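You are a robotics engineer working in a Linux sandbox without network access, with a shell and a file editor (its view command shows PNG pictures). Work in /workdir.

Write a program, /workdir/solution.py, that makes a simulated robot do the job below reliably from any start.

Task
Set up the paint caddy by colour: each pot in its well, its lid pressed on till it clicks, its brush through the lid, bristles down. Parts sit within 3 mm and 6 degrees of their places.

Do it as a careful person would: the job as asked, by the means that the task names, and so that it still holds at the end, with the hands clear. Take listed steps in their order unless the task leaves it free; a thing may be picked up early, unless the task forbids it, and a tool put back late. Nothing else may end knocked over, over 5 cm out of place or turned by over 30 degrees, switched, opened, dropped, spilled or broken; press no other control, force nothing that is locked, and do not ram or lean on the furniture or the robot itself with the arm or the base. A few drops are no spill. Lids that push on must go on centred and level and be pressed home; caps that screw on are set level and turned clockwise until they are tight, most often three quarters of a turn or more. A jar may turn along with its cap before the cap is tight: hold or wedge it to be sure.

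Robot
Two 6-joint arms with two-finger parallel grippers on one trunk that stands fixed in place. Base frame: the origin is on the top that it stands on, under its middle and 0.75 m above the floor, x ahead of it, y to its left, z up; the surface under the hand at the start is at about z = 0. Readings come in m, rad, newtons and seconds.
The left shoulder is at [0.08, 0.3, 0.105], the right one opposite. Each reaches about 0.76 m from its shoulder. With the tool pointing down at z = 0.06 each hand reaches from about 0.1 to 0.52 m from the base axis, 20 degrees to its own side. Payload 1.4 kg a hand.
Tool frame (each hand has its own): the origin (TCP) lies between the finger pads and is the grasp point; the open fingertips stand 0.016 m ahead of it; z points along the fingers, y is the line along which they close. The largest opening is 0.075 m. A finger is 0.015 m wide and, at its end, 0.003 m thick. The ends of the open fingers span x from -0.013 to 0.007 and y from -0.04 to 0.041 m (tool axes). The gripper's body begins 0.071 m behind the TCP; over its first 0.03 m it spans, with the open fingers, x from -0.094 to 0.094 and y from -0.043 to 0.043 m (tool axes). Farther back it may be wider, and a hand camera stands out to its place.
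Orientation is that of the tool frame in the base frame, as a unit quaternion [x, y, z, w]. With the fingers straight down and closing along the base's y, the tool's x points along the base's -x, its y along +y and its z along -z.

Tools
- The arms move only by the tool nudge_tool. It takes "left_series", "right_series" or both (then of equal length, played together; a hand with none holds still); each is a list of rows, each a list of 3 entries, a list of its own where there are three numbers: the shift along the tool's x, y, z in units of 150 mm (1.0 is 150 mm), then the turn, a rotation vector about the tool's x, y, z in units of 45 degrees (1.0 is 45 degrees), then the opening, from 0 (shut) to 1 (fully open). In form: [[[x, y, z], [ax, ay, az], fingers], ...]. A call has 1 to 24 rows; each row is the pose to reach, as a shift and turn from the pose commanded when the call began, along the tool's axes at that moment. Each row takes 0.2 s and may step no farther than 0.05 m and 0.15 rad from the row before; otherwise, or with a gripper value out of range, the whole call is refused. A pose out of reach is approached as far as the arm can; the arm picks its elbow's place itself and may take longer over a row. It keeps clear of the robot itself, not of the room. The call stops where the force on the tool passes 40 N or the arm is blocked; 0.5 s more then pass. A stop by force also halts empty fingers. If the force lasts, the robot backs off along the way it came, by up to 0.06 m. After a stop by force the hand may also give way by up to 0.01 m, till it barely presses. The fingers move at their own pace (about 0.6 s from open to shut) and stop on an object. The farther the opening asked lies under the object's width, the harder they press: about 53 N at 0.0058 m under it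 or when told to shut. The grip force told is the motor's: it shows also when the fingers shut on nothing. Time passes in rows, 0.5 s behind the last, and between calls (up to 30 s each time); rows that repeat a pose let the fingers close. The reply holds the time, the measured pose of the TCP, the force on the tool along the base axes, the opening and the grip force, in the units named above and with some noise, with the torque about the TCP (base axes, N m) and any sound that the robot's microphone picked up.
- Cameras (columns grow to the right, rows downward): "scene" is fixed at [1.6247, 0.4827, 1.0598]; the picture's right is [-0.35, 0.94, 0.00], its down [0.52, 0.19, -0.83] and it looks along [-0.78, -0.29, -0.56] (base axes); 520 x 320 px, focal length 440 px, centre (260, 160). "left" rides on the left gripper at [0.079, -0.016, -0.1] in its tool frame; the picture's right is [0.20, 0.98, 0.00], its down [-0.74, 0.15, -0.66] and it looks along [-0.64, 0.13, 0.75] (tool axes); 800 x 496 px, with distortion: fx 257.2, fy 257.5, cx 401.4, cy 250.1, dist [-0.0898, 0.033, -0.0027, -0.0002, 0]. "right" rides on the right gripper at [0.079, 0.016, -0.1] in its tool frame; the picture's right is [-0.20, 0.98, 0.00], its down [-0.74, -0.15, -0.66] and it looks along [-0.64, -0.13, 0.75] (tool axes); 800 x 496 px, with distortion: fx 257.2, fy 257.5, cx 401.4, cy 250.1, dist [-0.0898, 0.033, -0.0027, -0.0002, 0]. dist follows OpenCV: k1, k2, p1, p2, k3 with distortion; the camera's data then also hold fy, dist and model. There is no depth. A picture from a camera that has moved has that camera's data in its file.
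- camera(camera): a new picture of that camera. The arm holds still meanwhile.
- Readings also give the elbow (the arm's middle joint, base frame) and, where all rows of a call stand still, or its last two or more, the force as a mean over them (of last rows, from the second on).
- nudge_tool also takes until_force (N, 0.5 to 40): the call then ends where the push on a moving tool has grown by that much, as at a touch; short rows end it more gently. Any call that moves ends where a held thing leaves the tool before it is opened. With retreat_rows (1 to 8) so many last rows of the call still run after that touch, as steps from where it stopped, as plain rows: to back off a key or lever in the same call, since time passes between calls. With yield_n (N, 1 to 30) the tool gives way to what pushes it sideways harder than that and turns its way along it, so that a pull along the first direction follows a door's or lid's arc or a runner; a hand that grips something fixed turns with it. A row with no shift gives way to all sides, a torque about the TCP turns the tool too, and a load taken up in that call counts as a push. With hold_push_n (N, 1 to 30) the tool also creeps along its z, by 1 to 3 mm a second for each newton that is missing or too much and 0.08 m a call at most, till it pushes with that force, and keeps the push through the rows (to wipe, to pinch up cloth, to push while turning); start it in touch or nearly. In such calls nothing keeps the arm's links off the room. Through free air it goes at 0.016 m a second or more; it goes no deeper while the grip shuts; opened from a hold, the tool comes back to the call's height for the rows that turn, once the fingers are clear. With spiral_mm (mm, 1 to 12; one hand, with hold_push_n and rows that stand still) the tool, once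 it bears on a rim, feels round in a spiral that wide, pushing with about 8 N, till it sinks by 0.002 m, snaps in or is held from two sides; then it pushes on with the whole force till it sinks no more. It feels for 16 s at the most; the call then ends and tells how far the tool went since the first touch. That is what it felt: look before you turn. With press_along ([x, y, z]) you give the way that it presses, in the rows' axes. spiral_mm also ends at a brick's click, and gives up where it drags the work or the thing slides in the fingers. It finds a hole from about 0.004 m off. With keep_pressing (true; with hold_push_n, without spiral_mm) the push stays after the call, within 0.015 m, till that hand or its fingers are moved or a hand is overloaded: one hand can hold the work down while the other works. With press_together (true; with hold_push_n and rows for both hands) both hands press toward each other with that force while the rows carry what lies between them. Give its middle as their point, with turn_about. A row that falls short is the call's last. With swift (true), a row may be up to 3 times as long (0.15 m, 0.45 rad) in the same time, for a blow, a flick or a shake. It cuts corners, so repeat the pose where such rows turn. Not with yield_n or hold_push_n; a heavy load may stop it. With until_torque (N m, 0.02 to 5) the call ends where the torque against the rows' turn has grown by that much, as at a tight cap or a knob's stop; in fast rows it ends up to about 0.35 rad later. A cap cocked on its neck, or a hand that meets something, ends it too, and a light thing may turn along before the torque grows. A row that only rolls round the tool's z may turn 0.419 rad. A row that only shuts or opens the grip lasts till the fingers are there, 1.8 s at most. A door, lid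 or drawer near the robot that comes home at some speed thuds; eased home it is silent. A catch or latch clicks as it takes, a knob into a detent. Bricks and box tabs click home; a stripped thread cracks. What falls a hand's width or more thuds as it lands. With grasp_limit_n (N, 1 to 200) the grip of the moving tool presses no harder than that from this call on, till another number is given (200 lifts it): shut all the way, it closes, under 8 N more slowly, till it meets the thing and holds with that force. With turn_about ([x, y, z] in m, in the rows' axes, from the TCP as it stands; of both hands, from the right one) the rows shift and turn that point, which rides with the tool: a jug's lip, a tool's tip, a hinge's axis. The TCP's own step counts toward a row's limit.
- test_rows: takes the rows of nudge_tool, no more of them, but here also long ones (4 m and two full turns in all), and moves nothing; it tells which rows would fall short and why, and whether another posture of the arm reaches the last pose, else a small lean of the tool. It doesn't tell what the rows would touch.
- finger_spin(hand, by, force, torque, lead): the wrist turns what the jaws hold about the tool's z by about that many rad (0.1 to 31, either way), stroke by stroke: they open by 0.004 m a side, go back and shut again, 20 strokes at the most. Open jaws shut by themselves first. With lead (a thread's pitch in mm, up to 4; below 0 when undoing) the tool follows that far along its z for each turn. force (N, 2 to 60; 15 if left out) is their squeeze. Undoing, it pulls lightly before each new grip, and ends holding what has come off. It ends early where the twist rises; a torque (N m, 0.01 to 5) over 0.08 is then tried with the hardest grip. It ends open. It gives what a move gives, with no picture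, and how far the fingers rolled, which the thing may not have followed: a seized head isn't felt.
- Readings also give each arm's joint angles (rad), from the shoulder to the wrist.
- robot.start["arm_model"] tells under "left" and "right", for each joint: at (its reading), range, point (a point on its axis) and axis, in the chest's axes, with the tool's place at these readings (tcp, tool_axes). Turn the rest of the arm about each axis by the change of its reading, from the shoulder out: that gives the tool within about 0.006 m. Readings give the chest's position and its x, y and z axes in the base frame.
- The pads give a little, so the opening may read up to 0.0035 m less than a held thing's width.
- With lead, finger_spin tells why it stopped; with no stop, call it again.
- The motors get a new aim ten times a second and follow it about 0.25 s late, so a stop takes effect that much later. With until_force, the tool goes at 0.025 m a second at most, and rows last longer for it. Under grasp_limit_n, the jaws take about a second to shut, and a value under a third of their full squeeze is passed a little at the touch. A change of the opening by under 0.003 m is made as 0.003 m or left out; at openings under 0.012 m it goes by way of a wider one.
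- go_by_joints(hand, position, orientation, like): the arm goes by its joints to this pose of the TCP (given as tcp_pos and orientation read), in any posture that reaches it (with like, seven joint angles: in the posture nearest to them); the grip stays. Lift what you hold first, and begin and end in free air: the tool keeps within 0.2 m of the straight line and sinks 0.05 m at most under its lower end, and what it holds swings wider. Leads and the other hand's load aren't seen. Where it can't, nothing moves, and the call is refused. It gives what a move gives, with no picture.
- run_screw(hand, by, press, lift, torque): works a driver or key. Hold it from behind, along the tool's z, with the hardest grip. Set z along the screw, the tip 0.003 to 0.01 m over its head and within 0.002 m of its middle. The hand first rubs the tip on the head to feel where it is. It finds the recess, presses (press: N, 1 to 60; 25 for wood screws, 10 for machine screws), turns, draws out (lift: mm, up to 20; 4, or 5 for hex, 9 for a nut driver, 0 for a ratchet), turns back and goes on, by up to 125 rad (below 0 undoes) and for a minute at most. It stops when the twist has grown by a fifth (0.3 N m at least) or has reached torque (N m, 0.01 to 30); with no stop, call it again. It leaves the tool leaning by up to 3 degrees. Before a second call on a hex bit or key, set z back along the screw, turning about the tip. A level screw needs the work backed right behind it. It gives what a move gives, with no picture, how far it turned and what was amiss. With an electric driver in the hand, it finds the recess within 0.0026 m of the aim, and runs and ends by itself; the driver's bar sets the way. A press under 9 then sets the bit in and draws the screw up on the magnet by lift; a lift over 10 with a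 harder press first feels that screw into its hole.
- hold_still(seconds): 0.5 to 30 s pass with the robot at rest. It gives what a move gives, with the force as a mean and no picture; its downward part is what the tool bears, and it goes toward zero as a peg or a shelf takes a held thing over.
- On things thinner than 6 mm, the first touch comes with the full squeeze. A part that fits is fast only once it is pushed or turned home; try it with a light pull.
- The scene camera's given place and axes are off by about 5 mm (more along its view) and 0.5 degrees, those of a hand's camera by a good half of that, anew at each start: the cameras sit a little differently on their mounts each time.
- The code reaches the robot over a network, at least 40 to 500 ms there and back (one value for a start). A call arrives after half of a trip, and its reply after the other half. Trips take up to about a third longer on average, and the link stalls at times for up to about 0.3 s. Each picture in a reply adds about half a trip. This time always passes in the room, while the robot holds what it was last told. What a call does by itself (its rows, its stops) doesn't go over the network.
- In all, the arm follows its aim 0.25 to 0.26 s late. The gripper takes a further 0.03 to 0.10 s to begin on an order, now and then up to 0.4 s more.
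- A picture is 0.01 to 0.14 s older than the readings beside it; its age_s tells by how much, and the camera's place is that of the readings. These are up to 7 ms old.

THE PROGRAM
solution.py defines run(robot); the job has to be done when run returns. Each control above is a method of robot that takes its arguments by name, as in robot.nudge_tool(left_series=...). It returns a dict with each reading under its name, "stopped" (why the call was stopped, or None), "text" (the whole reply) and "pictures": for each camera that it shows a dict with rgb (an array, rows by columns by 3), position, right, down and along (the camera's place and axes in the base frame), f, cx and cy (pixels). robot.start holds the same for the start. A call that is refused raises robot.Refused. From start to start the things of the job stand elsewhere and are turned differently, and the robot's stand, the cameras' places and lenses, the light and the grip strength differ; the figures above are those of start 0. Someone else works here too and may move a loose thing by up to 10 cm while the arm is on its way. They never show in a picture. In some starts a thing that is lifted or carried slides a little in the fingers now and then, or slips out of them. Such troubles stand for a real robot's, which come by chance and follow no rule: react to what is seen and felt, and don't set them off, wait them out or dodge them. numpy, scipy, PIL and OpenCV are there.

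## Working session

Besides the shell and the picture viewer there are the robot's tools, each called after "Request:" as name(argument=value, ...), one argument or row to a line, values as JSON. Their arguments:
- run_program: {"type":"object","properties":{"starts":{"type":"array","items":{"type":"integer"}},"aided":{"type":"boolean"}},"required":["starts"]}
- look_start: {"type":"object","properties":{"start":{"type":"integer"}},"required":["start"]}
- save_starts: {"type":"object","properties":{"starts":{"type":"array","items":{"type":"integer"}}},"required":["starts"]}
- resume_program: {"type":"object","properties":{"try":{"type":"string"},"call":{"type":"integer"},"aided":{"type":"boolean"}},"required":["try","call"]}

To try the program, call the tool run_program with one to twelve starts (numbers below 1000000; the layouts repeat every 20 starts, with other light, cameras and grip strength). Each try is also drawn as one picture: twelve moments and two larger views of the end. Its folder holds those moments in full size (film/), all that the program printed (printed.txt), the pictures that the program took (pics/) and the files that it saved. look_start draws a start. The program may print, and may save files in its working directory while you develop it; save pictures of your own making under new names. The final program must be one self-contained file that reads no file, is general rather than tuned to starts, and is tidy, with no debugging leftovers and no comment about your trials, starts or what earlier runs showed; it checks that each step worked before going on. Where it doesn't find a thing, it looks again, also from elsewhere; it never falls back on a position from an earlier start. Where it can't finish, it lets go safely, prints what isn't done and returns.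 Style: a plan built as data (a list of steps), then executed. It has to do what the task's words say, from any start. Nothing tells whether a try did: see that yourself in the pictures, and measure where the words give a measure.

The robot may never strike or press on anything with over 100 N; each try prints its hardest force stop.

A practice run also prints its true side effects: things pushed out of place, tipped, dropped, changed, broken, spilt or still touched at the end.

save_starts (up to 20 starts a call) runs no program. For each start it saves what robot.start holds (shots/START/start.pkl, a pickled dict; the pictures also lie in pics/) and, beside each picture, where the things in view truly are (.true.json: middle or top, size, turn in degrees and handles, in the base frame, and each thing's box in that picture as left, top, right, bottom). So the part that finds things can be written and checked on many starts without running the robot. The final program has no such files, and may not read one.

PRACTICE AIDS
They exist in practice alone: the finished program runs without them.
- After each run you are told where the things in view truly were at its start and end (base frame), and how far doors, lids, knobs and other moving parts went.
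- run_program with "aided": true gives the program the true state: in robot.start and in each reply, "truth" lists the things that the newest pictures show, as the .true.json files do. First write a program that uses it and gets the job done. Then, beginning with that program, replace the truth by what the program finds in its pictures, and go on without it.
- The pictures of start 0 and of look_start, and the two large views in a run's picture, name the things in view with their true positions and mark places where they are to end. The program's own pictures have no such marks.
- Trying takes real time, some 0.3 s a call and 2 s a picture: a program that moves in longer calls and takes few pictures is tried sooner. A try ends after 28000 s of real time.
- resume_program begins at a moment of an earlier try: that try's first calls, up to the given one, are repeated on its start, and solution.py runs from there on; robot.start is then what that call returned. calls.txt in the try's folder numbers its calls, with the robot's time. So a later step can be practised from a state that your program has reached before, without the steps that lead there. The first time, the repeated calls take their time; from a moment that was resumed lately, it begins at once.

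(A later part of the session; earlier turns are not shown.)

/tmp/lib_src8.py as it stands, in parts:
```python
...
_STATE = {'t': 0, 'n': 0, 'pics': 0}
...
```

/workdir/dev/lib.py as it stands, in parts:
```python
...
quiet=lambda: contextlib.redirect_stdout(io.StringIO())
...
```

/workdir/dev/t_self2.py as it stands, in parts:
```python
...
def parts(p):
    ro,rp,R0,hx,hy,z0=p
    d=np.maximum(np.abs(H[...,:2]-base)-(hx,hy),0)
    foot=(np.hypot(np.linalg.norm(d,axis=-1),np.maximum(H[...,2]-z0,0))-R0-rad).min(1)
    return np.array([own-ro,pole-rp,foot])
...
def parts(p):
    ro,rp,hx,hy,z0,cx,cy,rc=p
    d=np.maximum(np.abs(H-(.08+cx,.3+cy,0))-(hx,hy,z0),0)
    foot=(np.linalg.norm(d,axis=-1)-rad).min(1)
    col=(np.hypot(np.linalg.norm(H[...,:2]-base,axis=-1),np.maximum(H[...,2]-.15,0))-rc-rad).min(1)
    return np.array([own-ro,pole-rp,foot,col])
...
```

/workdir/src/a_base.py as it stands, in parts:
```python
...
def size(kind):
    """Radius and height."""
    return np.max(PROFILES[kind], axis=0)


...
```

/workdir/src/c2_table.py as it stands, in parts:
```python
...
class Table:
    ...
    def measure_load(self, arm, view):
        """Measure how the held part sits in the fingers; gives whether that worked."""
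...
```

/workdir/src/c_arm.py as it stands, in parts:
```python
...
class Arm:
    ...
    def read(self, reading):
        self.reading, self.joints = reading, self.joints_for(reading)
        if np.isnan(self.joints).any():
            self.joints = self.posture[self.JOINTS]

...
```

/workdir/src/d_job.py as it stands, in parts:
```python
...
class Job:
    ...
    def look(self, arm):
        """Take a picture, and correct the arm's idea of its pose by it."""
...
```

```bash
cd /workdir; cat src/c2_table.py
```

```text
# ---------------------------------------------------------------- the table

class Table:
    """What is known of the caddy and the parts, and how pictures add to it."""

    def __init__(self):
        self.caddy, self.layout, self.sleeves = None, None, {}
        self.parts = {(kind, colour): Thing(kind, colour) for kind in KINDS for colour in COLOURS}

    def rings(self, caddy, layout=None):
        return [Thing("ring", colour, caddy @ pose(well)) for colour, well in zip(layout or self.layout, WELLS)]

    def landmarks(self):
        return self.rings(self.caddy) + [t for t in self.parts.values() if t.kind == "lid" and self.home(t)]

    def seat(self, thing):
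        """Where the foot of a part belongs: between the middles of its well and of the part beneath."""
        middles = [carry(self.caddy, WELLS)[self.layout.index(thing.colour)]]
        middles += [t.middle for t in self.beneath(thing)[-1:] if self.home(t)]
        return np.r_[np.mean(middles, axis=0)[:2], SEAT[thing.kind]]

    def home(self, thing):
        if not thing.sure or (thing.kind == "lid" and not thing.clicked):
            return False
        ends = np.outer([0, thing.height], UP)
        tolerance = 0.0032 if thing.kind == "brush" and thing.placings < 3 else 0.005
        return distance(carry(thing.frame, ends), self.seat(thing) + ends).max() < tolerance and lean(thing.frame) < 3.5

    def beneath(self, thing):
        """The parts that have to be home before this one."""
        return [self.parts[kind, thing.colour] for kind in KINDS[:KINDS.index(thing.kind)]]

    def solids(self, thing=None, sleeves=True):
        """All that may be in the way of handling or seeing a part."""
        if self.caddy is None:
            return Solids([POLE])
        others = [t for t in self.parts.values() if t.frame is not None and t is not thing]
        alike = [t for t in others + self.rings(self.caddy) if thing and t.colour == thing.colour]
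        others = [t for t in others if t not in alike] + list(self.sleeves.values()) * sleeves
        fixed = [POLE, (raised(self.caddy, -CADDY_HALF[2]), CADDY_HALF, False)]
        return Solids(fixed + [t.solid() for t in others], [t.solid() for t in alike])

    def spot_caddy(self, view):
        """The caddy's pose as the picture has it, found from nothing but the rings' colours."""
        for discs in view.ring_grids()[:6]:
            layout, centres = [COLOURS[d[0]] for d in discs], np.array([d[1] for d in discs])
            if self.layout not in (None, layout):
                continue
            across = centres[3:].mean(0) - centres[:3].mean(0)
            frame = pose(centres.mean(0), turn(UP * np.arctan2(across[1], across[0])))

            def misses(step):
                wells = carry(moved(frame, step), WELLS)
                return np.r_[np.ravel(view.pixels(wells) - view.pixels(centres)), 3 * step / LOOSE]

            frame = moved(frame, least_squares(misses, np.zeros(6), x_scale=LOOSE).x)
            fit = view.align(self.rings(frame, layout), frame, LOOSE, Solids([POLE]))
            dbg("spot", layout, desc(fit.motion @ frame), fit)
            if fit.good(0.7, 0.6) and lean(fit.motion @ frame) < 10:
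                self.layout = layout
                return fit.motion @ frame
        return None

    def sight(self, arm, joints, view, guess):
        """Note where the picture has the caddy, as evidence of the arm's errors."""
        marks = self.landmarks() if guess is self.caddy else self.rings(guess)
        fit = view.align(marks, guess, LOOSE / 5, self.solids() if guess is self.caddy else Solids([POLE]))
        dbg("sight", arm.name, fit, "off", mm(step_to(fit.motion @ guess, guess)))
        if not fit.good(0.7, 0.05):
            return False
        noise = fit.doubt + np.diag(SLACK ** 2)
        arm.sightings.append((joints, view.eye, fit.motion @ guess, np.linalg.cholesky(np.linalg.inv(noise)).T))
        return True

    def calibrate(self, arms):
        """Fit the errors of the arms and the caddy's place to all sightings."""
        def caddy(values):
            return pose((*values[:2], CADDY_TOP), turn(UP * values[2]))

        def misses(values):
            return np.concatenate([arm.misses(errors, caddy(values))
                                   for arm, errors in zip(arms, np.split(values[3:], len(arms)))])

        start = np.r_[self.caddy[:2, 3], np.arctan2(self.caddy[1, 0], self.caddy[0, 0])]
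        values = least_squares(misses, np.concatenate([start] + [arm.errors for arm in arms]), x_scale=0.01).x
        self.caddy = caddy(values)
        for arm, errors in zip(arms, np.split(values[3:], len(arms))):
            arm.errors = errors

    def anchor(self, arm, view):
        """Correct the arm's idea of its own pose by the rings and lids in view."""
        view.anchored = self.sight(arm, arm.joints, view, self.caddy)
        if view.anchored:
            arm.errors = least_squares(arm.misses, arm.errors, args=(self.caddy,), x_scale=0.01, loss="soft_l1").x
            view.eye = arm.here @ arm.mount
            arm.offset = inverse(view.align(self.landmarks(), arm.here, SLACK, self.solids(), (3, 3)).motion)
            view.eye = arm.here @ arm.mount

    def showing(self, kind, frame):
        """The shape that a part shows where it is, and the height below which it can't be seen."""
        if kind == "lid" or lean(frame) > 30:
            return kind, -1.0
        if self.on_caddy(frame[:3, 3]):
            return kind, MOUTH[kind] + 0.004
        return "stub" if kind == "brush" else kind, -1.0

    def on_caddy(self, points, margin=0.0):
        local = (points - self.caddy[:3, 3]) @ self.caddy[:3, :3]
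        return (np.abs(local[..., :2]) < np.add(CADDY_HALF[:2], margin)).all(-1)

    def match(self, view, thing, frame, spread, windows=(10, 5, 3, 3)):
        """The part's pose in the picture, from a guess at it, and the fit."""
        pivot = pose(frame[:3, 3] + frame[:3, 2] * min(thing.height / 2, WAIST))
        shape, above = self.showing(thing.kind, frame)
        fit = view.align([Thing(shape, thing.colour, frame)], pivot, spread, self.solids(thing), windows, above)
        return fit.motion @ frame, fit

    def votes(self, view, thing, frames):
        shape, above = self.showing(thing.kind, frames[0])
        return view.votes(shape, thing.colour, frames, above)

    def locate(self, view, thing, guess):
        """Like match, but a part is taken to be in its place or upright on the mat unless it plainly isn't."""
        seat = self.seat(thing)
        if thing.kind == "brush" and lean(guess) < 30:
            if not self.on_caddy(guess[:3, 3]):
                return self.match(view, thing, pose((*guess[:2, 3], MAT)), STANDING)
            leaning = pose(seat + UP * WAIST) @ pose(rotation=turn(LEANS)) @ pose(-UP * WAIST)
            frames = [pose(seat), *leaning[self.votes(view, thing, leaning).argsort()[-3:]]]
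            matches = [self.match(view, thing, frame, SEATED["brush"], (6, 4, 3, 3)) for frame in frames]
            return max(matches, key=lambda match: match[1].matched)
        if thing.clicked or distance(guess[:3, 3], seat) < 0.01:
            return self.match(view, thing, pose(seat), SEATED[thing.kind], (6, 4, 3, 3))
        frame, fit = self.match(view, thing, guess, FREE)
        foot = Thing(thing.kind, frame=frame if fit.good() else guess).middle * (1, 1, 0) + MAT * UP
        upright, check = self.match(view, thing, pose(foot), STANDING, (8, 4, 3))
        if fit.good(0.8) and (fit.matched > 1.12 * check.matched or not check.good()):
            return frame, fit
        return upright, check

    def search(self, views, thing, around, reach):
        """The pose of a part that stands on the mat within reach of a place, or None."""
        feet = spots(0.004, MAT).reshape(-1, 3)
        feet = feet[(distance(feet[:, :2], around[:2]) < reach) & ~self.on_caddy(feet, thing.radius - 0.006)]
        probes = [(0, 0, 0.11)] if thing.kind == "brush" else [(x, 0, thing.height / 2) for x in (-0.012, 0.012)]
        own, others = COLOURS.index(thing.colour), self.solids(thing, sleeves=False)
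        likely = np.array([distance(feet, view.eye[:3, 3]) < SIGHT for view in views])
        for view, hits in zip(views, likely):
            labels, glare = view.label_at(view.pixels(feet[hits, None] + probes))
            hits[hits] = (labels == own).any(1) & ((labels == own) | glare).all(1)
            hits[hits] = ~others.hide(view.eye[:3, 3], feet[hits] + np.mean(probes, axis=0))
        some = likely.any(0)
        some[some] = others.distance(feet[some] + UP * thing.height / 2) > thing.radius / 2
        if not some.any():
            return None
        frames, likely = pose(feet[some]), likely[:, some]
        votes = np.zeros(likely.shape)
        for view, hits, row in zip(views, likely, votes):
            if hits.any():
                row[hits] = self.votes(view, thing, frames[hits])
        score = votes.sum(0)
        for _ in range(3):
            best = score.argmax()
            foot = frames[best, :3, 3]
            if score[best] < 0.3:
                break
            worth = [votes[k, best] / distance(view.eye[:3, 3], foot) for k, view in enumerate(views)]
            frame, fit = self.locate(views[np.argmax(worth)], thing, frames[best])
            dbg("search", thing, mm(foot), votes[:, best], "->", desc(frame), fit)
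            if fit.good(0.75 if score[best] < 1.5 else 0.6, 0.6):
                return frame
            score[distance(frames[:, :3, 3], foot) < 0.02] = -np.inf
        return None

    def recheck(self, view, thing, guess):
        """Whether the picture shows the part about where it is guessed to be; one that is plainly gone is forgotten."""
        if self.on_caddy(guess[:3, 3]) and not view.anchored:
            return False
        frame, fit = self.locate(view, thing, guess)
        if self.on_caddy(guess[:3, 3]): dbg("check", thing, desc(pose(-self.seat(thing)) @ frame), fit)  # dbg
        if fit.good(0.65, 0.4):
            self.record(thing, frame)
            return True
        if fit.coverage > 0.5 and fit.support < 0.4 and not thing.clicked:
            if thing.frame is not None: dbg("GONE", thing, fit)  # dbg
            thing.forget()
        return False

    def verify(self, view, thing):
        """Whether a part is still home, as far as the picture can tell."""
        if view.anchored and self.home(thing):
            frame, fit = self.locate(view, thing, thing.frame)
            dbg("verify", thing, desc(pose(-self.seat(thing)) @ frame), fit)
            if fit.coverage > 0.5 and fit.support < 0.35:
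                thing.forget()
            elif fit.good() and lean(frame) > 3.5:
                self.record(thing, frame)
        return self.home(thing)

    def track(self, view, around):
        """Check the loose parts near a place against the picture and seek the lost ones; gives those that it shows."""
        loose, seen = [t for t in self.parts.values() if not self.home(t)], []
        for thing in loose:
            guess = thing.frame
            if guess is None and thing.last_seen is not None and self.on_caddy(thing.last_seen):
                guess = pose(self.seat(thing))
            if guess is not None and distance(guess[:2, 3], around[:2]) < NEAR and self.recheck(view, thing, guess):
                seen.append(thing)
        for thing in loose:
            if thing not in seen and not thing.clicked and not (thing.sure and thing.kind == "brush"):
                frame = self.search([view], thing, around, NEAR if thing.sure else np.inf)
                if frame is not None:
                    self.record(thing, frame)
                    seen.append(thing)
        return seen

    def record(self, thing, frame, sure=True):
        if thing.last_seen is not None and sure and distance(Thing(thing.kind, frame=frame).middle, thing.last_seen) > 0.008: dbg("MOVED", thing, mm(thing.last_seen), "->", desc(frame))  # dbg
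        thing.frame = standing(frame[:3, 3], frame[:3, 2])
        thing.last_seen, thing.sure = thing.middle, sure
        if sure and thing.kind == "brush" and lean(frame) < 6 and not self.on_caddy(thing.middle):
            self.sleeves[thing.colour] = Thing("sleeve", frame=pose((*thing.middle[:2], MAT)))

    def measure_load(self, arm, view):
        """Measure how the held part sits in the fingers; gives whether that worked."""
        def match(frame):
            windows = (20, 10, 5, 3, 3) if thing.kind == "brush" else (10, 5, 3, 3)
            fit = view.align([Thing(thing.kind, thing.colour, frame)], pose(pinch[:3, 3], frame[:3, :3]),
                             PINCHED[thing.kind], self.solids(thing), windows)
            dbg("load", thing, fit, "swell %.2f" % getattr(view, "swell", 0), "slip", mm(step_to(inverse(pinch) @ fit.motion @ frame @ inverse(arm.in_hand) @ pose(PINCH), np.eye(4))))
            return fit.motion @ frame, fit

        thing, pinch = arm.held, arm.here @ pose(PINCH)
        frame, fit = match(arm.here @ arm.in_hand)
        if not fit.good(0.75, 0.25):
            slips = np.array([(0, a, 0, x, 0, z) for a in np.arange(-0.9, 0.91, 0.06)
                              for x in np.arange(-12, 13, 3) / 1000 for z in np.arange(-12, 25, 3) / 1000])
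            frames = pinch @ moved(np.eye(4), slips) @ pose(-PINCH) @ arm.in_hand
            slid, check = match(frames[view.votes(thing.kind, thing.colour, frames).argmax()])
            if check.good(0.6, 0.25) and check.matched > 1.3 * fit.matched:
                frame, fit = slid, check
        if not fit.good(0.5, 0.25):
            return False
        thing.frame, arm.in_hand = frame, inverse(arm.here) @ frame
        return True
```

```bash
cd /workdir; cat src/d_job.py
```

```text
# ---------------------------------------------------------------- the job

class Job:
    YAWS = np.radians(np.arange(-180, 180, 7.5))
    TILTS = np.radians(np.arange(5, 46, 5))

    def __init__(self, robot):
        self.robot, self.table = robot, Table()
        self.arms = [Arm(robot, name) for name in ("left", "right")]
        self.surveyed, self.mat, self.working, self.lookouts = False, None, None, {}
        for arm in self.arms:
            joints = arm.postures(range(-60, 101, 16), np.arange(0.14, 0.5, 0.05), [0.21], (-40, 0, 40), (-6, 14, 29))
            self.lookouts[arm] = joints[arm.clearance(joints, FULL_OPENING, Solids([POLE]), 0.17) > 0.015]

    # Getting about and looking.

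    def go(self, arm, joints):
        floor = MAT + size("pot" if self.surveyed else "brush")[1]
        arm.offset = np.eye(4)
        route = arm.route(joints, self.table.solids(arm.held), floor - 0.005)
        dbg("go", arm.name, len(route), mm(arm.true(route)[:, :3, 3]).round().tolist())
        arm.follow(route)

    def park(self, arm):
        self.go(arm, arm.postures([-25], [0.27], [0.21], [0], [22])[0])

    def travel(self, arm, joints):
        """Go there, with the other arm out of the way."""
        if self.working not in (None, arm):
            self.park(self.working)
        self.working = arm
        self.go(arm, joints)

    def travel_to(self, arm, tool):
        arm.offset = np.eye(4)
        joints, reachable = arm.solve(tool, margin=0.03)
        if not reachable:
            raise Trouble(f"the {arm.name} arm can't reach")
        self.travel(arm, joints)

    def look(self, arm):
        """Take a picture, and correct the arm's idea of its pose by it."""
        view = arm.picture()
        view.cover_fingers(arm.mount, arm.opening + 0.002 * bool(arm.held))
        if arm.held:
            arm.held.frame = arm.here @ arm.in_hand
        self.table.anchor(arm, view)
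        dbg(later(view))
        return view

    def lookout(self, arms, points, used=(), weights=1.0):
        """The arm and the posture that show the most of the points, unlike the postures used so far."""
        choices = []
        for arm in arms:
            joints = self.lookouts[arm]
            near = distance(arm.true(joints)[:, None, :3, 3], points)
            worth = (arm.sees(joints, points) * (1 - near) * weights).sum(1)
            for old in used:
                worth *= np.minimum(distance(joints, old) / 1.2, 1)
            choices.append((worth.max(), arm, joints[worth.argmax()]))
        return max(choices, key=lambda choice: choice[0])[1:]

    def sweep(self, arms, around, spread, count):
        """So many arms and postures from which the table is seen, first around a place and then ever farther."""
        points, used = spots(0.03, MAT).reshape(-1, 3), []
        weights = np.exp(-distance(points[:, :2], around[:2]) / spread) * (self.table.solids().distance(points) > 0)
        for _ in range(count):
            arm, joints = self.lookout(arms, points, used, weights)
            weights[arm.sees(joints, points)] *= 0.1
            used.append(joints)
            yield arm, joints

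    def survey(self):
        """Look the table over, calibrate both arms on the caddy, and find the parts."""
        table, shots = self.table, []

        def shoot(arm, joints):
            self.travel(arm, joints)
            view = arm.picture()
            shots.append((arm, arm.joints, view))
            return shots[-1]

        def sight(arm, joints, view, trusting):
            view.eye = arm.true(joints) @ arm.mount
            view.cover_fingers(arm.mount, FULL_OPENING)
            guess = table.caddy if trusting else table.spot_caddy(view)
            if guess is not None and table.sight(arm, joints, view, guess):
                table.caddy = guess if table.caddy is None else table.caddy
                table.calibrate([a for a in self.arms if a.sightings])

        for arm in self.arms:
            arm.take_up()
            heading = np.arctan2(-arm.here[1, 0], -arm.here[0, 0])
            arm.glide(pose((*arm.here[:2, 3], 0.21), pointing(heading, np.radians(26))))
        for arm in self.arms:
            tour = [joints for _, joints in self.sweep([arm], arm.points[0] + (0.22, -0.08 * arm.side, 0), 0.15, 4)]
            own = [shoot(arm, joints) for joints in sorted(tour, key=lambda joints: joints[0] * arm.side)]
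            arm.mount = finger_mount([shot[2] for shot in own], arm.mount, FULL_OPENING)
            dbg("mount", mm(arm.mount[:3, 3]))
            for shot in own:
                sight(*shot, trusting=False)
        for arm in self.arms[::-1]:
            used = [shot[1] for shot in shots if shot[0] is arm]
            for count in range(7):
                if count >= 2 and len(arm.sightings) >= 3:
                    break
                wells = carry(pose((0.35, 0, CADDY_TOP)) if table.caddy is None else table.caddy, WELLS)
                used.append(self.lookout([arm], wells, used)[1])
                sight(*shoot(arm, used[-1]), trusting=bool(arm.sightings))
        if not all(arm.sightings for arm in self.arms):
            raise Trouble("the caddy wasn't found")
        for arm, joints, view in shots:
            if not any(joints is sighting[0] for sighting in arm.sightings):
                sight(arm, joints, view, trusting=True)
        for arm, joints, view in shots:
            view.eye = arm.true(joints) @ arm.mount
        dbg("caddy", desc(table.caddy), table.layout, [mm(a.errors) for a in self.arms])
        for thing in table.parts.values():
            frame = table.search([shot[2] for shot in shots], thing, table.caddy[:3, 3], np.inf)
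            if frame is not None:
                table.record(thing, frame)
        dbg([keep(shot[2]) for shot in shots])
        for thing in table.parts.values():
            self.find(thing)
        self.surveyed = True
        feet = [t.frame[:2, 3] for t in table.parts.values() if t.frame is not None and lean(t.frame) < 6]
        corners = carry(table.caddy, np.array([(x, y, 0) for x in (-1, 1) for y in (-1, 1)]) * CADDY_HALF)
        self.mat = cv2.convexHull(np.float32(feet + list(corners[:, :2])))

    def find(self, thing):
        """Look for a part whose place isn't known, from ever new places; gives whether it is known now."""
        kin = [t.last_seen for t in self.table.parts.values() if t.kind == thing.kind and t.last_seen is not None]
        around = np.mean(kin or [self.table.caddy[:3, 3]], axis=0) if thing.last_seen is None else thing.last_seen
        for arm, joints in self.sweep(self.arms, around, 0.2 if thing.last_seen is None else 0.06, 8):
            if thing.sure:
                break
            dbg("find", thing)
            self.travel(arm, joints)
            self.table.track(self.look(arm), around)
        return thing.sure

    # Choosing how.

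    def rate(self, arm, thing, frames, grips, lift):
        """The costs of gripping the part at these frames in these ways."""
        force = PRESS[3] * (thing.kind == "lid" and frames[..., 2, 3].max() > CADDY_TOP)
        return arm.rate(frames @ grips, lift, GRIP_OPENING[thing.kind], self.table.solids(thing), force)

    def rate_grips(self, arm, thing, frame, lift):
        """The least cost for each tilt of gripping the part at this frame, and the yaw that gives it."""
        costs = self.rate(arm, thing, frame, grip_on(thing.kind, self.YAWS[None], self.TILTS[:, None]), lift)
        return costs.min(1) + ((np.degrees(self.TILTS) - BEST_TILT[thing.kind]) / 18) ** 2, self.YAWS[costs.argmin(1)]

    def choose(self, thing):
        """The arm and grip for the part's next move, and where to; by way of the mat if no arm can do it all."""
        seat = self.table.seat(thing)
        picks = {arm: self.rate_grips(arm, thing, thing.frame, LIFT) for arm in self.arms}
        puts = {arm: self.rate_grips(arm, thing, pose(seat), hover(thing, seat))[0] for arm in self.arms}
        choices = []

        def offer(arm, foot, costs, extra):
            total = picks[arm][0] + costs + extra
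            k = total.argmin()
            choices.append((total[k], arm, grip_on(thing.kind, picks[arm][1][k], self.TILTS[k]), foot, k))

        for arm in self.arms:
            offer(arm, seat, puts[arm], 1.5 * (arm is not self.working))
        if min(choice[0] for choice in choices) > 22 and thing.kind != "brush":
            for first, second in itertools.product(self.arms, repeat=2):
                if np.isfinite(picks[first][0].min() + puts[second].min()):
                    for foot in self.free_spots(thing, first, second):
                        there = {arm: self.rate_grips(arm, thing, pose(foot), LIFT)[0] for arm in {first, second}}
                        offer(first, foot, there[first], (there[second] + puts[second]).min())
        cost, arm, grip, foot, k = min(choices, key=lambda choice: choice[0])
        dbg("choose", thing, desc(thing.frame), arm.name, "cost %.1f" % cost, "tilt", np.degrees(self.TILTS[k]).round(), "yaw", np.degrees(picks[arm][1][k]).round(), "relay" if foot is not seat else "", mm(foot))
        return (arm, grip, foot) if np.isfinite(cost) else None

    def free_spots(self, thing, *arms):
        """A few free places on the mat, the nearest to the arms first."""
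        feet = spots(0.015, MAT).reshape(-1, 3)
        feet = feet[[cv2.pointPolygonTest(self.mat, (x, y), True) > 0 for x, y, _ in feet.tolist()]]
        feet = feet[self.table.solids().distance(feet + 0.01 * UP) > thing.radius + 0.016]
        reach = np.max([np.abs(distance(feet, arm.points[0]) - 0.33) for arm in arms], axis=0)
        chosen = []
        for foot in feet[reach.argsort()]:
            if len(chosen) < 10 and all(distance(foot, other) > 0.035 for other in chosen):
                chosen.append(foot)
        return chosen

    # Handling.

    def lower(self, arm, goal, point, entry, tolerance, stride):
        """Lower the tool onto a goal pose, keeping a point of the hand on its plumb line.

        From entry above the goal on, it may meet something; gives how far above the goal it ends.
        """
        def off():
            return carry(arm.here, point[None])[0] - carry(goal, point[None])[0]

        def sink(height):
            arm.creep(raised(arm.here, height - off()[2]), point, -off()[:2])
            dbg("   sink %.1f" % mm(height), mm(off()), mm(step_to(arm.here, goal)[:3]), arm.force)

        free = arm.force[2]
        for _ in range(8):
            gap, askew = off()[2] - entry, np.linalg.norm(step_to(goal, arm.here)[:3])
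            if arm.force[2] > free + 2 * TOUCH or askew > 0.07:
                return off()[2]
            if gap < 0.002 or (gap < 0.008 and np.linalg.norm(off()[:2]) < tolerance):
                break
            if gap > 0.012 and askew > 0.008:
                arm.creep(raised(goal, entry + gap - 0.006))
                dbg("   turn", mm(off()), mm(step_to(arm.here, goal)[:3]), arm.force)
            else:
                sink(entry + max(0.55 * gap, 0.0015))
        free = arm.force[2]
        for _ in range(int(entry / stride) + 6):
            if off()[2] < 0.0012 or arm.force[2] > free + TOUCH:
                break
            sink(max(off()[2] - stride, 0))
        return off()[2]

    def pick(self, arm, thing, grip):
        """Grip a part and lift it, unless it is seen to be home after all."""
        entry = thing.height - GRIP_HEIGHT[thing.kind] + 0.009
        planned, arm.grip = thing.frame @ grip, GRIP_OPENING[thing.kind]
        self.travel_to(arm, raised(planned, entry + 0.028))
        if thing not in self.table.track(self.look(arm), thing.middle):
            thing.sure = False
            raise Trouble("it isn't seen where it was")
        if self.table.home(thing):
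            return
        tool = thing.frame @ grip
        change = step_to(tool, planned)
        dbg("pick", thing, desc(thing.frame), "change", mm(change), "hand off", mm(step_to(arm.here, tool)))
        room = arm.clearance(arm.solve(tool[None])[0], arm.grip, self.table.solids(thing), 0.0)[0]
        if np.linalg.norm(change[3:]) > 0.015 or np.linalg.norm(change[:3]) > 0.15 or room < 0.002:
            raise Trouble("things have moved")
        if self.lower(arm, tool, PINCH, entry, 0.002, 0.012) > 0.004:
            raise Trouble("the fingers met something")
        in_hand = inverse(arm.here) @ thing.frame
        axis = unit(in_hand[:3, 2] * (1, 0, 1))
        held_at = carry(in_hand, UP[None] * GRIP_HEIGHT[thing.kind])[0] * (1, 0, 1)
        arm.in_hand = standing(held_at - axis * GRIP_HEIGHT[thing.kind], axis)
        arm.held, thing.sure = thing, False
        arm.set_grip(0.0)
        self.check_grip(arm)
        if thing.kind == "brush" and self.table.on_caddy(thing.middle):
            self.draw_out(arm)
        else:
            arm.glide(raised(arm.here, LIFT))
        self.check_grip(arm)

    def draw_out(self, arm):
        """Draw the held brush out of its lid, along its own axis."""
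        start, point = arm.here @ arm.in_hand, arm.in_hand[:3, 3]
        for _ in range(14):
            drawn = carry(arm.here, point[None])[0] - start[:3, 3]
            if drawn[2] < LIFT - 0.005:
                astray = drawn - start[:3, 2] * drawn[2] / start[2, 2]
                arm.creep(pose(STRIDE["brush"] * start[:3, 2]) @ arm.here, point, -astray[:2])
                dbg("   draw", mm(drawn), mm(astray), arm.force)

    def check_grip(self, arm):
        if not arm.holding():
            raise Trouble("it isn't in the fingers")

    def line_up(self, arm, foot):
        """Bring the held part upright above a place, and measure it there; gives the tool's pose for putting it down."""
        thing, table = arm.held, self.table
        lift = hover(thing, foot)
        for _ in range(3):
            frames = pose(foot, turn(np.outer(self.YAWS, UP)))
            costs = self.rate(arm, thing, frames, inverse(arm.in_hand), lift)
            if np.isinf(costs.min()):
                raise Trouble("it can't be put there as it is held")
            frame, before = frames[costs.argmin()], arm.in_hand
            self.travel_to(arm, raised(frame, lift) @ inverse(before))
            self.check_grip(arm)
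            view = self.look(arm)
            measured = table.measure_load(arm, view)
            if thing.kind == "lid" and foot[2] > MAT and not table.verify(view, table.beneath(thing)[0]):
                raise Trouble("its pot isn't in the well")
            change = step_to(arm.in_hand, before)
            if measured and np.linalg.norm(change[:3]) < 0.1 and np.linalg.norm(change[3:]) < 0.012:
                break
        dbg("hover", thing, desc(pose(-foot) @ arm.here @ arm.in_hand), truth(thing, self.table))
        return frame @ inverse(arm.in_hand)

    def insert(self, arm, foot):
        """Lower the held part into a place, trying again beside it where it meets an edge."""
        thing, clicks = arm.held, arm.clicks
        entry, pause, stride = mouth(thing, foot) - foot[2], PAUSE[thing.kind], STRIDE[thing.kind]
        for aside in ASIDE[:2] if foot[2] <= MAT and thing.kind != "brush" else ASIDE:
            tool, point = self.line_up(arm, foot + aside), arm.in_hand[:3, 3]
            arm.glide(raised(tool, entry + 0.024))
            self.look(arm)
            dbg("near", thing, desc(pose(-foot) @ arm.here @ arm.in_hand), truth(thing, self.table))
            left = pause + self.lower(arm, raised(tool, pause), point, entry - pause, 0.0006, stride)
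            if pause and left < pause + 0.004:
                self.look(arm)
                dbg("pause", thing, desc(pose(-foot) @ arm.here @ arm.in_hand), truth(thing, self.table))
                left = self.lower(arm, pose(-aside) @ tool, point, 0.0, 0.0006, stride)
            dbg("left %.1f" % mm(left), thing, "BLOCKED" * int(left >= JAMMED[thing.kind]))
            self.check_grip(arm)
            if left < JAMMED[thing.kind] and (thing.kind != "lid" or foot[2] <= MAT or self.press_on(arm, clicks)):
                return
            self.lift_out(arm)
        raise Trouble("it doesn't go in")

    def lift_out(self, arm):
        """Raise the held part straight up, clear of whatever it was to go into."""
        arm.glide(raised(arm.here, max(HOVER[arm.held.kind] - (arm.here @ arm.in_hand)[2, 3], 0.002)))

    def press_on(self, arm, clicks):
        """Press the held lid ever harder, till the arm has heard more than so many clicks; gives whether it has."""
        top = carry(arm.in_hand, UP[None] * arm.held.height)[0]
        with suppress(Trouble):
            for force in PRESS:
                if arm.clicks > clicks:
                    break
                arm.press(top, force)
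                dbg("press", force, desc(pose(-self.table.seat(arm.held)) @ arm.here @ arm.in_hand), arm.force, arm.clicks)
            arm.press(top, 2)
        arm.held.clicked = arm.clicks > clicks
        return arm.held.clicked

    def let_go(self, arm):
        thing, arm.held = arm.held, None
        self.table.record(thing, arm.here @ arm.in_hand, sure=False)
        arm.set_grip(GRIP_OPENING[thing.kind])
        arm.glide(raised(arm.here, thing.height - GRIP_HEIGHT[thing.kind] + 0.04))

    def put(self, arm, foot):
        """Put the held part into a place, and see that it is there."""
        thing = arm.held
        self.insert(arm, foot)
        thing.placings += 1
        self.let_go(arm)
        self.table.recheck(self.look(arm), thing, thing.frame)
        dbg("placed", thing, thing.sure, "home", self.table.home(thing), truth(thing, self.table))

    def set_down(self, arm):
        """Put a part that can't go home on the mat, or else let it go where it meets something."""
        thing = arm.held
        sleeve = self.table.sleeves.get(thing.colour) if thing.kind == "brush" else None
        for foot in [sleeve.frame[:3, 3]] if sleeve else self.free_spots(thing, arm)[:4]:
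            with suppress(Trouble, self.robot.Refused):
                if arm.held and arm.holding():
                    self.lift_out(arm)
                    self.put(arm, foot)
        if arm.held and arm.holding():
            drop = (arm.here @ arm.in_hand)[2, 3] - MAT
            with suppress(Trouble, self.robot.Refused):
                self.lower(arm, raised(arm.here, -drop), arm.in_hand[:3, 3], drop, 0.002, 0.008)
            self.let_go(arm)

    def recover(self, arm):
        """After trouble, get the hand empty, open and clear."""
        arm.shunned = np.vstack([arm.shunned, arm.joints])
        with suppress(Trouble, self.robot.Refused):
            if arm.held and arm.holding():
                self.set_down(arm)
        with suppress(Trouble, self.robot.Refused):
            if arm.held:
                thing, arm.held = arm.held, None
                self.table.record(thing, arm.here @ arm.in_hand, sure=False)
                thing.forget()
                arm.set_grip(GRIP_OPENING[thing.kind])
            arm.glide(raised(arm.here, np.clip(0.2 - arm.here[2, 3], 0.01, 0.05)))

    # The steps.

    def set_up(self, thing):
        """Bring a part home."""
        for _ in range(6):
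            if self.table.home(thing) or not all(map(self.table.home, self.table.beneath(thing))):
                return
            try:
                if not self.find(thing):
                    return
                if not (self.table.home(thing) or thing.clicked):
                    move = self.choose(thing)
                    if move is None:
                        return
                    arm, grip, foot = move
                    self.pick(arm, thing, grip)
                    if arm.held:
                        self.put(arm, foot)
                    dbg(checkpoint(self))
            except (Trouble, self.robot.Refused) as trouble:
                print(f"{thing}: {trouble}")
                dbg("TROUBLE", checkpoint(self))
                self.recover(self.working)

    def inspect(self):
        """Look the caddy over, to see that all is still in its place."""
        arm, joints = self.lookout([self.working], carry(self.table.caddy, WELLS))
        self.travel(arm, joints)
        view = self.look(arm)
        for colour in COLOURS:
            pot, lid, brush = (self.table.parts[kind, colour] for kind in KINDS)
            self.table.verify(view, brush if lid.clicked else pot)

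    def plan(self):
        """All pots, then the lids, then the brushes; of each kind the far row first."""
        def order(thing):
            x, y, _ = self.table.seat(thing) - self.table.caddy[:3, 3]
            return KINDS.index(thing.kind), x < 0, y

        parts = sorted(self.table.parts.values(), key=order)
        if ONLY: parts = [p for p in parts if p.colour in ONLY]  # dbg
        return [(self.set_up, thing) for thing in parts] + [(self.inspect,)]

    def undone(self):
        if ONLY: return [str(t) for t in self.table.parts.values() if t.colour in ONLY and not self.table.home(t)]  # dbg
        return [str(thing) for thing in self.table.parts.values() if not self.table.home(thing)]


def mouth(thing, foot):
    """The height from which on a part may meet something on its way down to a place."""
    if foot[2] > MAT:
        return MOUTH[thing.kind]
    return SLEEVE_TOP if thing.kind == "brush" else MAT + 0.008


def hover(thing, foot):
    """How far above its place a part is brought before it is lowered."""
    return HOVER[thing.kind] - foot[2]


ONLY = None  # dbg


def run(robot):
    job = Job(robot)
    try:
        job.survey()
        plan = job.plan()
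        for _ in range(3):
            if job.undone():
                for action, *arguments in plan:
                    action(*arguments)
    except (Trouble, robot.Refused) as trouble:
        print(f"Stopped: {trouble}.")
    with suppress(Trouble, robot.Refused):
        job.park(job.working)
    print(f"Not done: {', '.join(job.undone())}." if job.undone() else "The caddy is set up.")
```

```bash
cd /workdir; cat dev/shim.py dev/lib.py dev/build.py dev/replay.py dev/t_err.py
```

```text
# ---- dev shim
import pickle as _pickle, time as _time, traceback as _tb
np.set_printoptions(precision=1, suppress=True, linewidth=200)
_LOG = []
LIMIT = 1400
_STATE = {'t': 0, 'n': 0, 'pics': 0}
def dbg(*a):
    if len(a) == 1 and (a[0] is None or isinstance(a[0], list)): return
    print(f"[{_STATE['n']} p{_STATE['pics']} {_STATE['t']:.0f}s]", *a)
def mm(x): return np.asarray(x) * 1000
def desc(T): return f"{mm(T[:3,3])} ax{np.degrees(T[:2,2])}"
class _Logged:
    def __init__(self, robot):
        self._r = robot; self.start = robot.start; self.Refused = robot.Refused
    def __getattr__(self, name):
        def call(**kw):
            if _STATE['t'] > LIMIT: raise SystemError('dev time limit')
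            r = getattr(self._r, name)(**kw)
            _STATE['n'] += 1; _STATE['t'] = r.get('time') or _STATE['t']
            if name == 'camera': _STATE['pics'] += 1; _STATE['truth'] = r.get('truth')
            slim = dict(r); slim['pictures'] = {c: {k: v for k, v in p.items() if k != 'rgb'} for c, p in r.get('pictures', {}).items()}
            _LOG.append((name, kw, slim))
            extra = [l for l in r['text'].splitlines() if not any(l.startswith(p) for p in ('time', 'left_', 'right_', 'chest', 'taken', 'left joints', 'right joints', 'truth'))]
            if extra or r['stopped']: dbg('REPLY', name, r['stopped'], extra)
            return r
        return call
_run = run
def run(robot):
    t = _time.time(); c = _time.process_time()
    try:
        _run(_Logged(robot))
    except Exception:
        _tb.print_exc(); print(_tb.format_exc())
    finally:
        for v in _KEPT: keep(v)
        if getattr(robot, 'replay', False) is not True:
            _pickle.dump((robot.start, _LOG), open('log.pkl', 'wb'))
        print('real', round(_time.time() - t), 'cpu', round(_time.process_time() - c))
Fit.__repr__ = lambda f: f"<{f.matched} s{f.support:.2f} c{f.coverage:.2f}>"

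_KEPT = []
KEEP_DIR = '.'
def draw(view, scale=1):
    im = cv2.resize(np.clip(view.image, 0, 255).astype(np.uint8)[..., ::-1], None, fx=scale, fy=scale, interpolation=cv2.INTER_CUBIC).copy()
    for here, m, t in getattr(view, 'drawn', []):
        for p, a, b in zip(here, m, t):
            cv2.circle(im, tuple(np.rint((p + .5) * scale - .5).astype(int).tolist()), 0 if scale < 2 else 1, (255, 255, 255) if a else (255, 0, 255) if b else (255, 255, 0), -1)
    return im
def keep(view):
    if KEEP_DIR != '.': cv2.imwrite(f"{KEEP_DIR}/p{view.number:03d}.png", draw(view, 2)[:700])
_vinit = View.__init__
def _vi(self, *a):
    _vinit(self, *a); self.number = _STATE['pics']
View.__init__ = _vi

import sys as _sys, types as _types, base64 as _b64, zlib as _zlib
_mod = _types.ModuleType('sol'); _sys.modules['sol'] = _mod
for _c in (Job, Arm, Table, Thing, View, Solids):
    _c.__module__ = 'sol'; setattr(_mod, _c.__name__, _c)
def _gs(self):
    return {k: v for k, v in self.__dict__.items() if k != 'robot'}
Job.__getstate__ = Arm.__getstate__ = _gs
def checkpoint(job, **extra):
    extra.pop('view', None)
    if KEEP_DIR == '.': _pickle.dump((job, extra, dict(_STATE)), open(f"ck_{_STATE['n']:04d}.pkl", 'wb'))
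    print('CHECKPOINT', _STATE['n'])
def restore(robot):
    job, extra, state = _pickle.loads(_zlib.decompress(_b64.b64decode(RESUME)))
    _STATE.update(state)
    job.robot = robot
    for a in job.arms: a.robot = robot
    return job, extra
def later(view):
    if KEEP_DIR != '.': _KEPT.append(view)
def truth(thing, table=None):
    c = [t for t in _STATE.get('truth') or [] if thing.kind in t['name']]
    if not c or thing.frame is None: return ''
    t = min(c, key=lambda t: distance(np.array(t['centre']), thing.middle))
    return f"TRUE mid {mm(t['centre'])} tilt {t['tilt']} mine-true {mm(thing.middle - t['centre'])}"
import pickle,time,sys,json,glob,os,io,contextlib
_src=''.join(open(os.environ.get('SRC','/workdir/src')+'/'+f).read() for f in ['a_base.py','b_vision.py','c_arm.py','c2_table.py','d_job.py'])
_p=f'/tmp/lib_src{os.getpid()%10}.py'; open(_p,'w').write(_src+open('/workdir/dev/shim.py').read())
exec(compile(open(_p).read(),_p,'exec'))
quiet=lambda: contextlib.redirect_stdout(io.StringIO())
def count(run): return len(glob.glob(f'/tmp/st/{run}/s*.pkl'))
def state(run,n,look=False):
    job,arm,eye,last,tr=pickle.load(open(f'/tmp/st/{run}/s{n:03d}.pkl','rb')); _STATE['truth']=tr; _STATE['pics']=n
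    v=View(dict(last['meta'],rgb=cv2.imread(last['path'])[...,::-1]),eye)
    if look:
        class R:
            def camera(s,camera): return dict(pictures={camera:dict(last['meta'],rgb=cv2.imread(last['path'])[...,::-1])})
        arm.robot=R()
        with quiet(): v=job.look(arm)
    return job,arm,v
def montage(views,cols=2,scale=2,crop=(150,650,0,350)):
    ims=[]
    for v in views:
        i=draw(v,scale)[crop[2]*scale:crop[3]*scale,crop[0]*scale:crop[1]*scale].copy(); cv2.putText(i,str(v.number),(5,i.shape[0]-8),0,.8,(255,255,255),2); ims.append(i)
    while len(ims)%cols: ims.append(0*ims[0])
    cv2.imwrite('/workdir/v.png',np.vstack([np.hstack(ims[i:i+cols]) for i in range(0,len(ims),cols)]))
import sys,re
src=''.join(open('/workdir/src/'+f).read() for f in ['a_base.py','b_vision.py','c_arm.py','c2_table.py','d_job.py'])
if 'final' in sys.argv:
    src=''.join(l for l in src.splitlines(True) if not l.rstrip().endswith('# dbg') and not l.lstrip().startswith('dbg('))
else:
    src+=open('/workdir/dev/shim.py').read()
    for a in sys.argv[1:]:
        if a.endswith('.pkl'):
            import base64,zlib
            src+='\nRESUME=%r\n'%base64.b64encode(zlib.compress(open(a,'rb').read())).decode()
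        elif a.endswith('.py'): src+='\n'+open(a).read()
        elif '=' in a: src+='\n'+a+'\n'
open('/workdir/solution.py','w').write(src)
"""replay.py RUN_START [own] [prof] [ov]: feed a run's replies to its own solution.py (own) or the current one; states go to /tmp/st/RUN_START, overlays to /tmp/ov"""
import sys,pickle,glob,os,numpy as np,cv2,shutil
run=glob.glob("/workdir/runs/%03d_start%s"%(int(sys.argv[1].split("_")[0]),(sys.argv[1].split("_")+["*"])[1]))[0]
start,log=pickle.load(open(run+'/log.pkl','rb'))
pics=sorted((f for f in glob.glob(run+'/pics/*.png') if not os.path.basename(f).startswith('000')),key=lambda f:int(os.path.basename(f).split('_')[0]))
class End(BaseException): pass
LAST={}
class Robot:
    replay=True
    class Refused(Exception): pass
    def __init__(s): s.start=start; s.i=0; s.p=0
    def __getattr__(s,name):
        def call(**kw):
            if s.i>=len(log): raise End('log ends')
            n,k,r=log[s.i]; s.i+=1
            if n!=name: raise End(f'diverged at {s.i}: {name} for {n}')
            if n=='camera':
                LAST.update(meta=list(r['pictures'].values())[0],path=pics[s.p])
                r=dict(r); r['pictures']={c:dict(p,rgb=cv2.imread(pics[s.p])[...,::-1]) for c,p in r['pictures'].items()}; s.p+=1
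            return r
        return call
path=run+'/solution.py' if 'own' in sys.argv else '/workdir/solution.py'
G={}; exec(compile(open(path).read(),path,'exec'),G)
G['checkpoint']=lambda *a,**k:None
if 'ov' in sys.argv:
    shutil.rmtree('/tmp/ov',ignore_errors=True); os.makedirs('/tmp/ov'); G['KEEP_DIR']='/tmp/ov'
if 'prof' not in sys.argv:
    D='/tmp/st/'+sys.argv[1]; shutil.rmtree(D,ignore_errors=True); os.makedirs(D)
    _pic=G['Arm'].picture; _ji=G['Job'].__init__; J=[]
    def ji(self,r): J.append(self); _ji(self,r)
    G['Job'].__init__=ji
    def picture(arm):
        v=_pic(arm); lo,J[0].lookouts=J[0].lookouts,None
        pickle.dump((J[0],arm,v.eye,dict(LAST),G['_STATE'].get('truth')),open(f'{D}/s{v.number:03d}.pkl','wb')); J[0].lookouts=lo; return v
    G['Arm'].picture=picture
def go():
    try: G['run'](Robot())
    except End as e: print(e)
if 'prof' in sys.argv:
    import cProfile,pstats; cProfile.run('go()','/tmp/prof'); pstats.Stats('/tmp/prof').sort_stats('cumtime').print_stats(45)
else: go()
exec(open('/workdir/dev/lib.py').read())
RUNS='13_28 13_30 13_32 13_34 13_36 13_37 13_39 12_5 12_9 12_13 12_18 10_1 10_6 10_11 9_0 9_3'.split()
def to_true(T):
    yc=round((T.caddy[1,3]-.025)/.05)*.05+.025; xc=.39 if T.caddy[0,3]>.32 else .26
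    R=np.eye(3) if T.caddy[0,0]>0 else turn(UP*np.pi)
    return pose((xc,yc,CADDY_TOP),R)@inverse(T.caddy)
def err(T,t,frame,arm):
    M=to_true(T); mid=carry(M,Thing(t.kind,frame=frame).middle[None])[0]
    c=[x for x in _STATE['truth'] or [] if t.kind in x['name']]
    if not c: return None
    e=min((x['centre']-mid for x in c),key=np.linalg.norm)
    al=unit(-arm.here[:3,0]*(1,1,0))
    return mm([e@al,e@np.cross(UP,al)*(1 if arm.name=='right' else -1),e[2]]) if np.linalg.norm(e)<.012 else None
def bench(runs,kinds=KINDS,show=False,held=False):
  R={}
  for run in runs:
   for n in range(11,count(run)+1):
    job,arm,eye,last,tr=pickle.load(open(f'/tmp/st/{run}/s{n:03d}.pkl','rb')); T=job.table
    if not job.surveyed or (held and not arm.held) or not T.on_caddy(arm.here[:3,3]): continue
    near=[t for t in T.parts.values() if t.kind in kinds and t.frame is not None and not t.carried and distance(t.middle[:2],arm.here[:2,3])<.04 and not any(o.kind!=t.kind and o.frame is not None and o.middle[2]>t.middle[2] and distance(o.middle[:2],t.middle[:2])<.01 for o in T.parts.values())]
    if not (arm.held.kind in kinds if arm.held else near): continue
    job,arm,v=state(run,n,True); T=job.table
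    def add(k,e,s):
        if e is not None:
            R.setdefault(k,[]).append(np.r_[e,100*s])
            if show: print(run,n,k,e,'%.2f'%s)
    if arm.held: add('held '+arm.held.kind,err(T,arm.held,arm.here@arm.in_hand,arm),0)
    else:
        for t in near:
            t=T.parts[t.kind,t.colour]; f,fit=T.locate(v,t,t.frame)
            if fit.good(.6): add(('seated ' if T.on_caddy(t.middle) else 'loose ')+t.kind,err(T,t,f,arm),fit.support)
  for k,a in sorted(R.items()): a=np.array(a); print('  ',k,len(a),'true-mine',a.mean(0),'sd',a.std(0),'max %.1f'%np.hypot(a[:,0],a[:,1]).max())
if __name__=='__main__' and len(sys.argv)>1:
    for a in sys.argv[1:]:
        if '=' in a: exec(a)
    bench([a for a in sys.argv[1:] if a[0].isdigit()] or RUNS,[k for k in KINDS if k in sys.argv] or KINDS,show='show' in sys.argv,held='held' in sys.argv)
```

```bash
cd /workdir; cat > /tmp/e2.py <<'EOF'
s=open('dev/lib.py').read()
s=s.replace("""def state(run,n,look=False):
    job,arm,eye,last,tr=pickle.load(open(f'/tmp/st/{run}/s{n:03d}.pkl','rb')); _STATE['truth']=tr; _STATE['pics']=n
""","""def load(run,n):
    job,arm,eye,last,tr=pickle.load(open(f'/tmp/st/{run}/s{n:03d}.pkl','rb'))
    for t in list(job.table.parts.values())+list(job.table.sleeves.values()):
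        if not hasattr(t,'sure'):
            t.sure=t.frame is not None and not t.carried; t.placings=0
        t.radius,t.height=size(t.kind)
    return job,arm,eye,last,tr
def state(run,n,look=False):
    job,arm,eye,last,tr=load(run,n); _STATE['truth']=tr; _STATE['pics']=n
""")
s=s.replace("""        with quiet(): v=job.look(arm)
""","""        with quiet():
            v=job.look(arm)
            if arm.held and look!='only': v.measured=job.table.measure_load(arm,v)
""")
open('dev/lib.py','w').write(s)
s=open('dev/t_err.py').read()
s=s.replace("job,arm,eye,last,tr=pickle.load(open(f'/tmp/st/{run}/s{n:03d}.pkl','rb')); T=job.table","job,arm,eye,last,tr=load(run,n); T=job.table")
s=s.replace("and not t.carried and","and t is not arm.held and")
open('dev/t_err.py','w').write(s)
EOF
python3 /tmp/e2.py; ls /tmp/st; export OMP_NUM_THREADS=1; (time python3 dev/t_err.py 13_28 13_30 13_32 13_34 13_35) 2>&1 | tail -20 & (time python3 dev/t_err.py 13_36 13_37 13_39 12_5 12_9) 2>&1 | tail -20; wait
```

```text
10_1
10_11
10_6
12_13
12_18
12_5
12_9
13_28
13_30
13_32
13_34
13_35
13_36
13_37
13_39
9_0
9_3
   held brush 40 true-mine [-0.3  0.7  1.8  0. ] sd [1.9 0.7 2.2 0. ] max 6.1
   held lid 24 true-mine [-0.1  0.1  0.9  0. ] sd [0.9 0.3 1.8 0. ] max 2.4
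   held pot 30 true-mine [-1.   0.1  0.5  0. ] sd [0.7 0.4 0.6 0. ] max 3.7
   seated brush 43 true-mine [ 0.6 -0.   0.1 99.2] sd [0.9 0.5 0.1 2. ] max 2.1
   seated lid 20 true-mine [ 0.2  0.1 -0.  98.8] sd [0.5 0.4 0.1 3.2] max 1.2
   seated pot 30 true-mine [-0.2 -0.2  0.2 87.4] sd [0.5 0.4 0.2 6.8] max 1.3

real	1m48.504s
user	1m42.625s
sys	0m2.109s
   held brush 27 true-mine [-1.1  1.1  2.6  0. ] sd [1.8 0.8 1.5 0. ] max 7.8
   held lid 56 true-mine [0.9 0.  0.8 0. ] sd [1.1 0.5 1.1 0. ] max 3.9
   held pot 31 true-mine [-0.9  0.2  0.4  0. ] sd [0.5 0.4 0.4 0. ] max 1.8
   seated brush 43 true-mine [ 0.9 -0.1 -0.4 98.6] sd [0.8 0.7 0.8 1.7] max 2.5
   seated lid 17 true-mine [ 0.5  0.1 -0.  98.8] sd [0.5 0.2 0.1 1.5] max 1.3
   seated pot 30 true-mine [-0.2 -0.   0.3 84.1] sd [0.5 0.4 0.2 8.2] max 1.1

real	1m52.334s
user	1m46.599s
sys	0m1.452s
```

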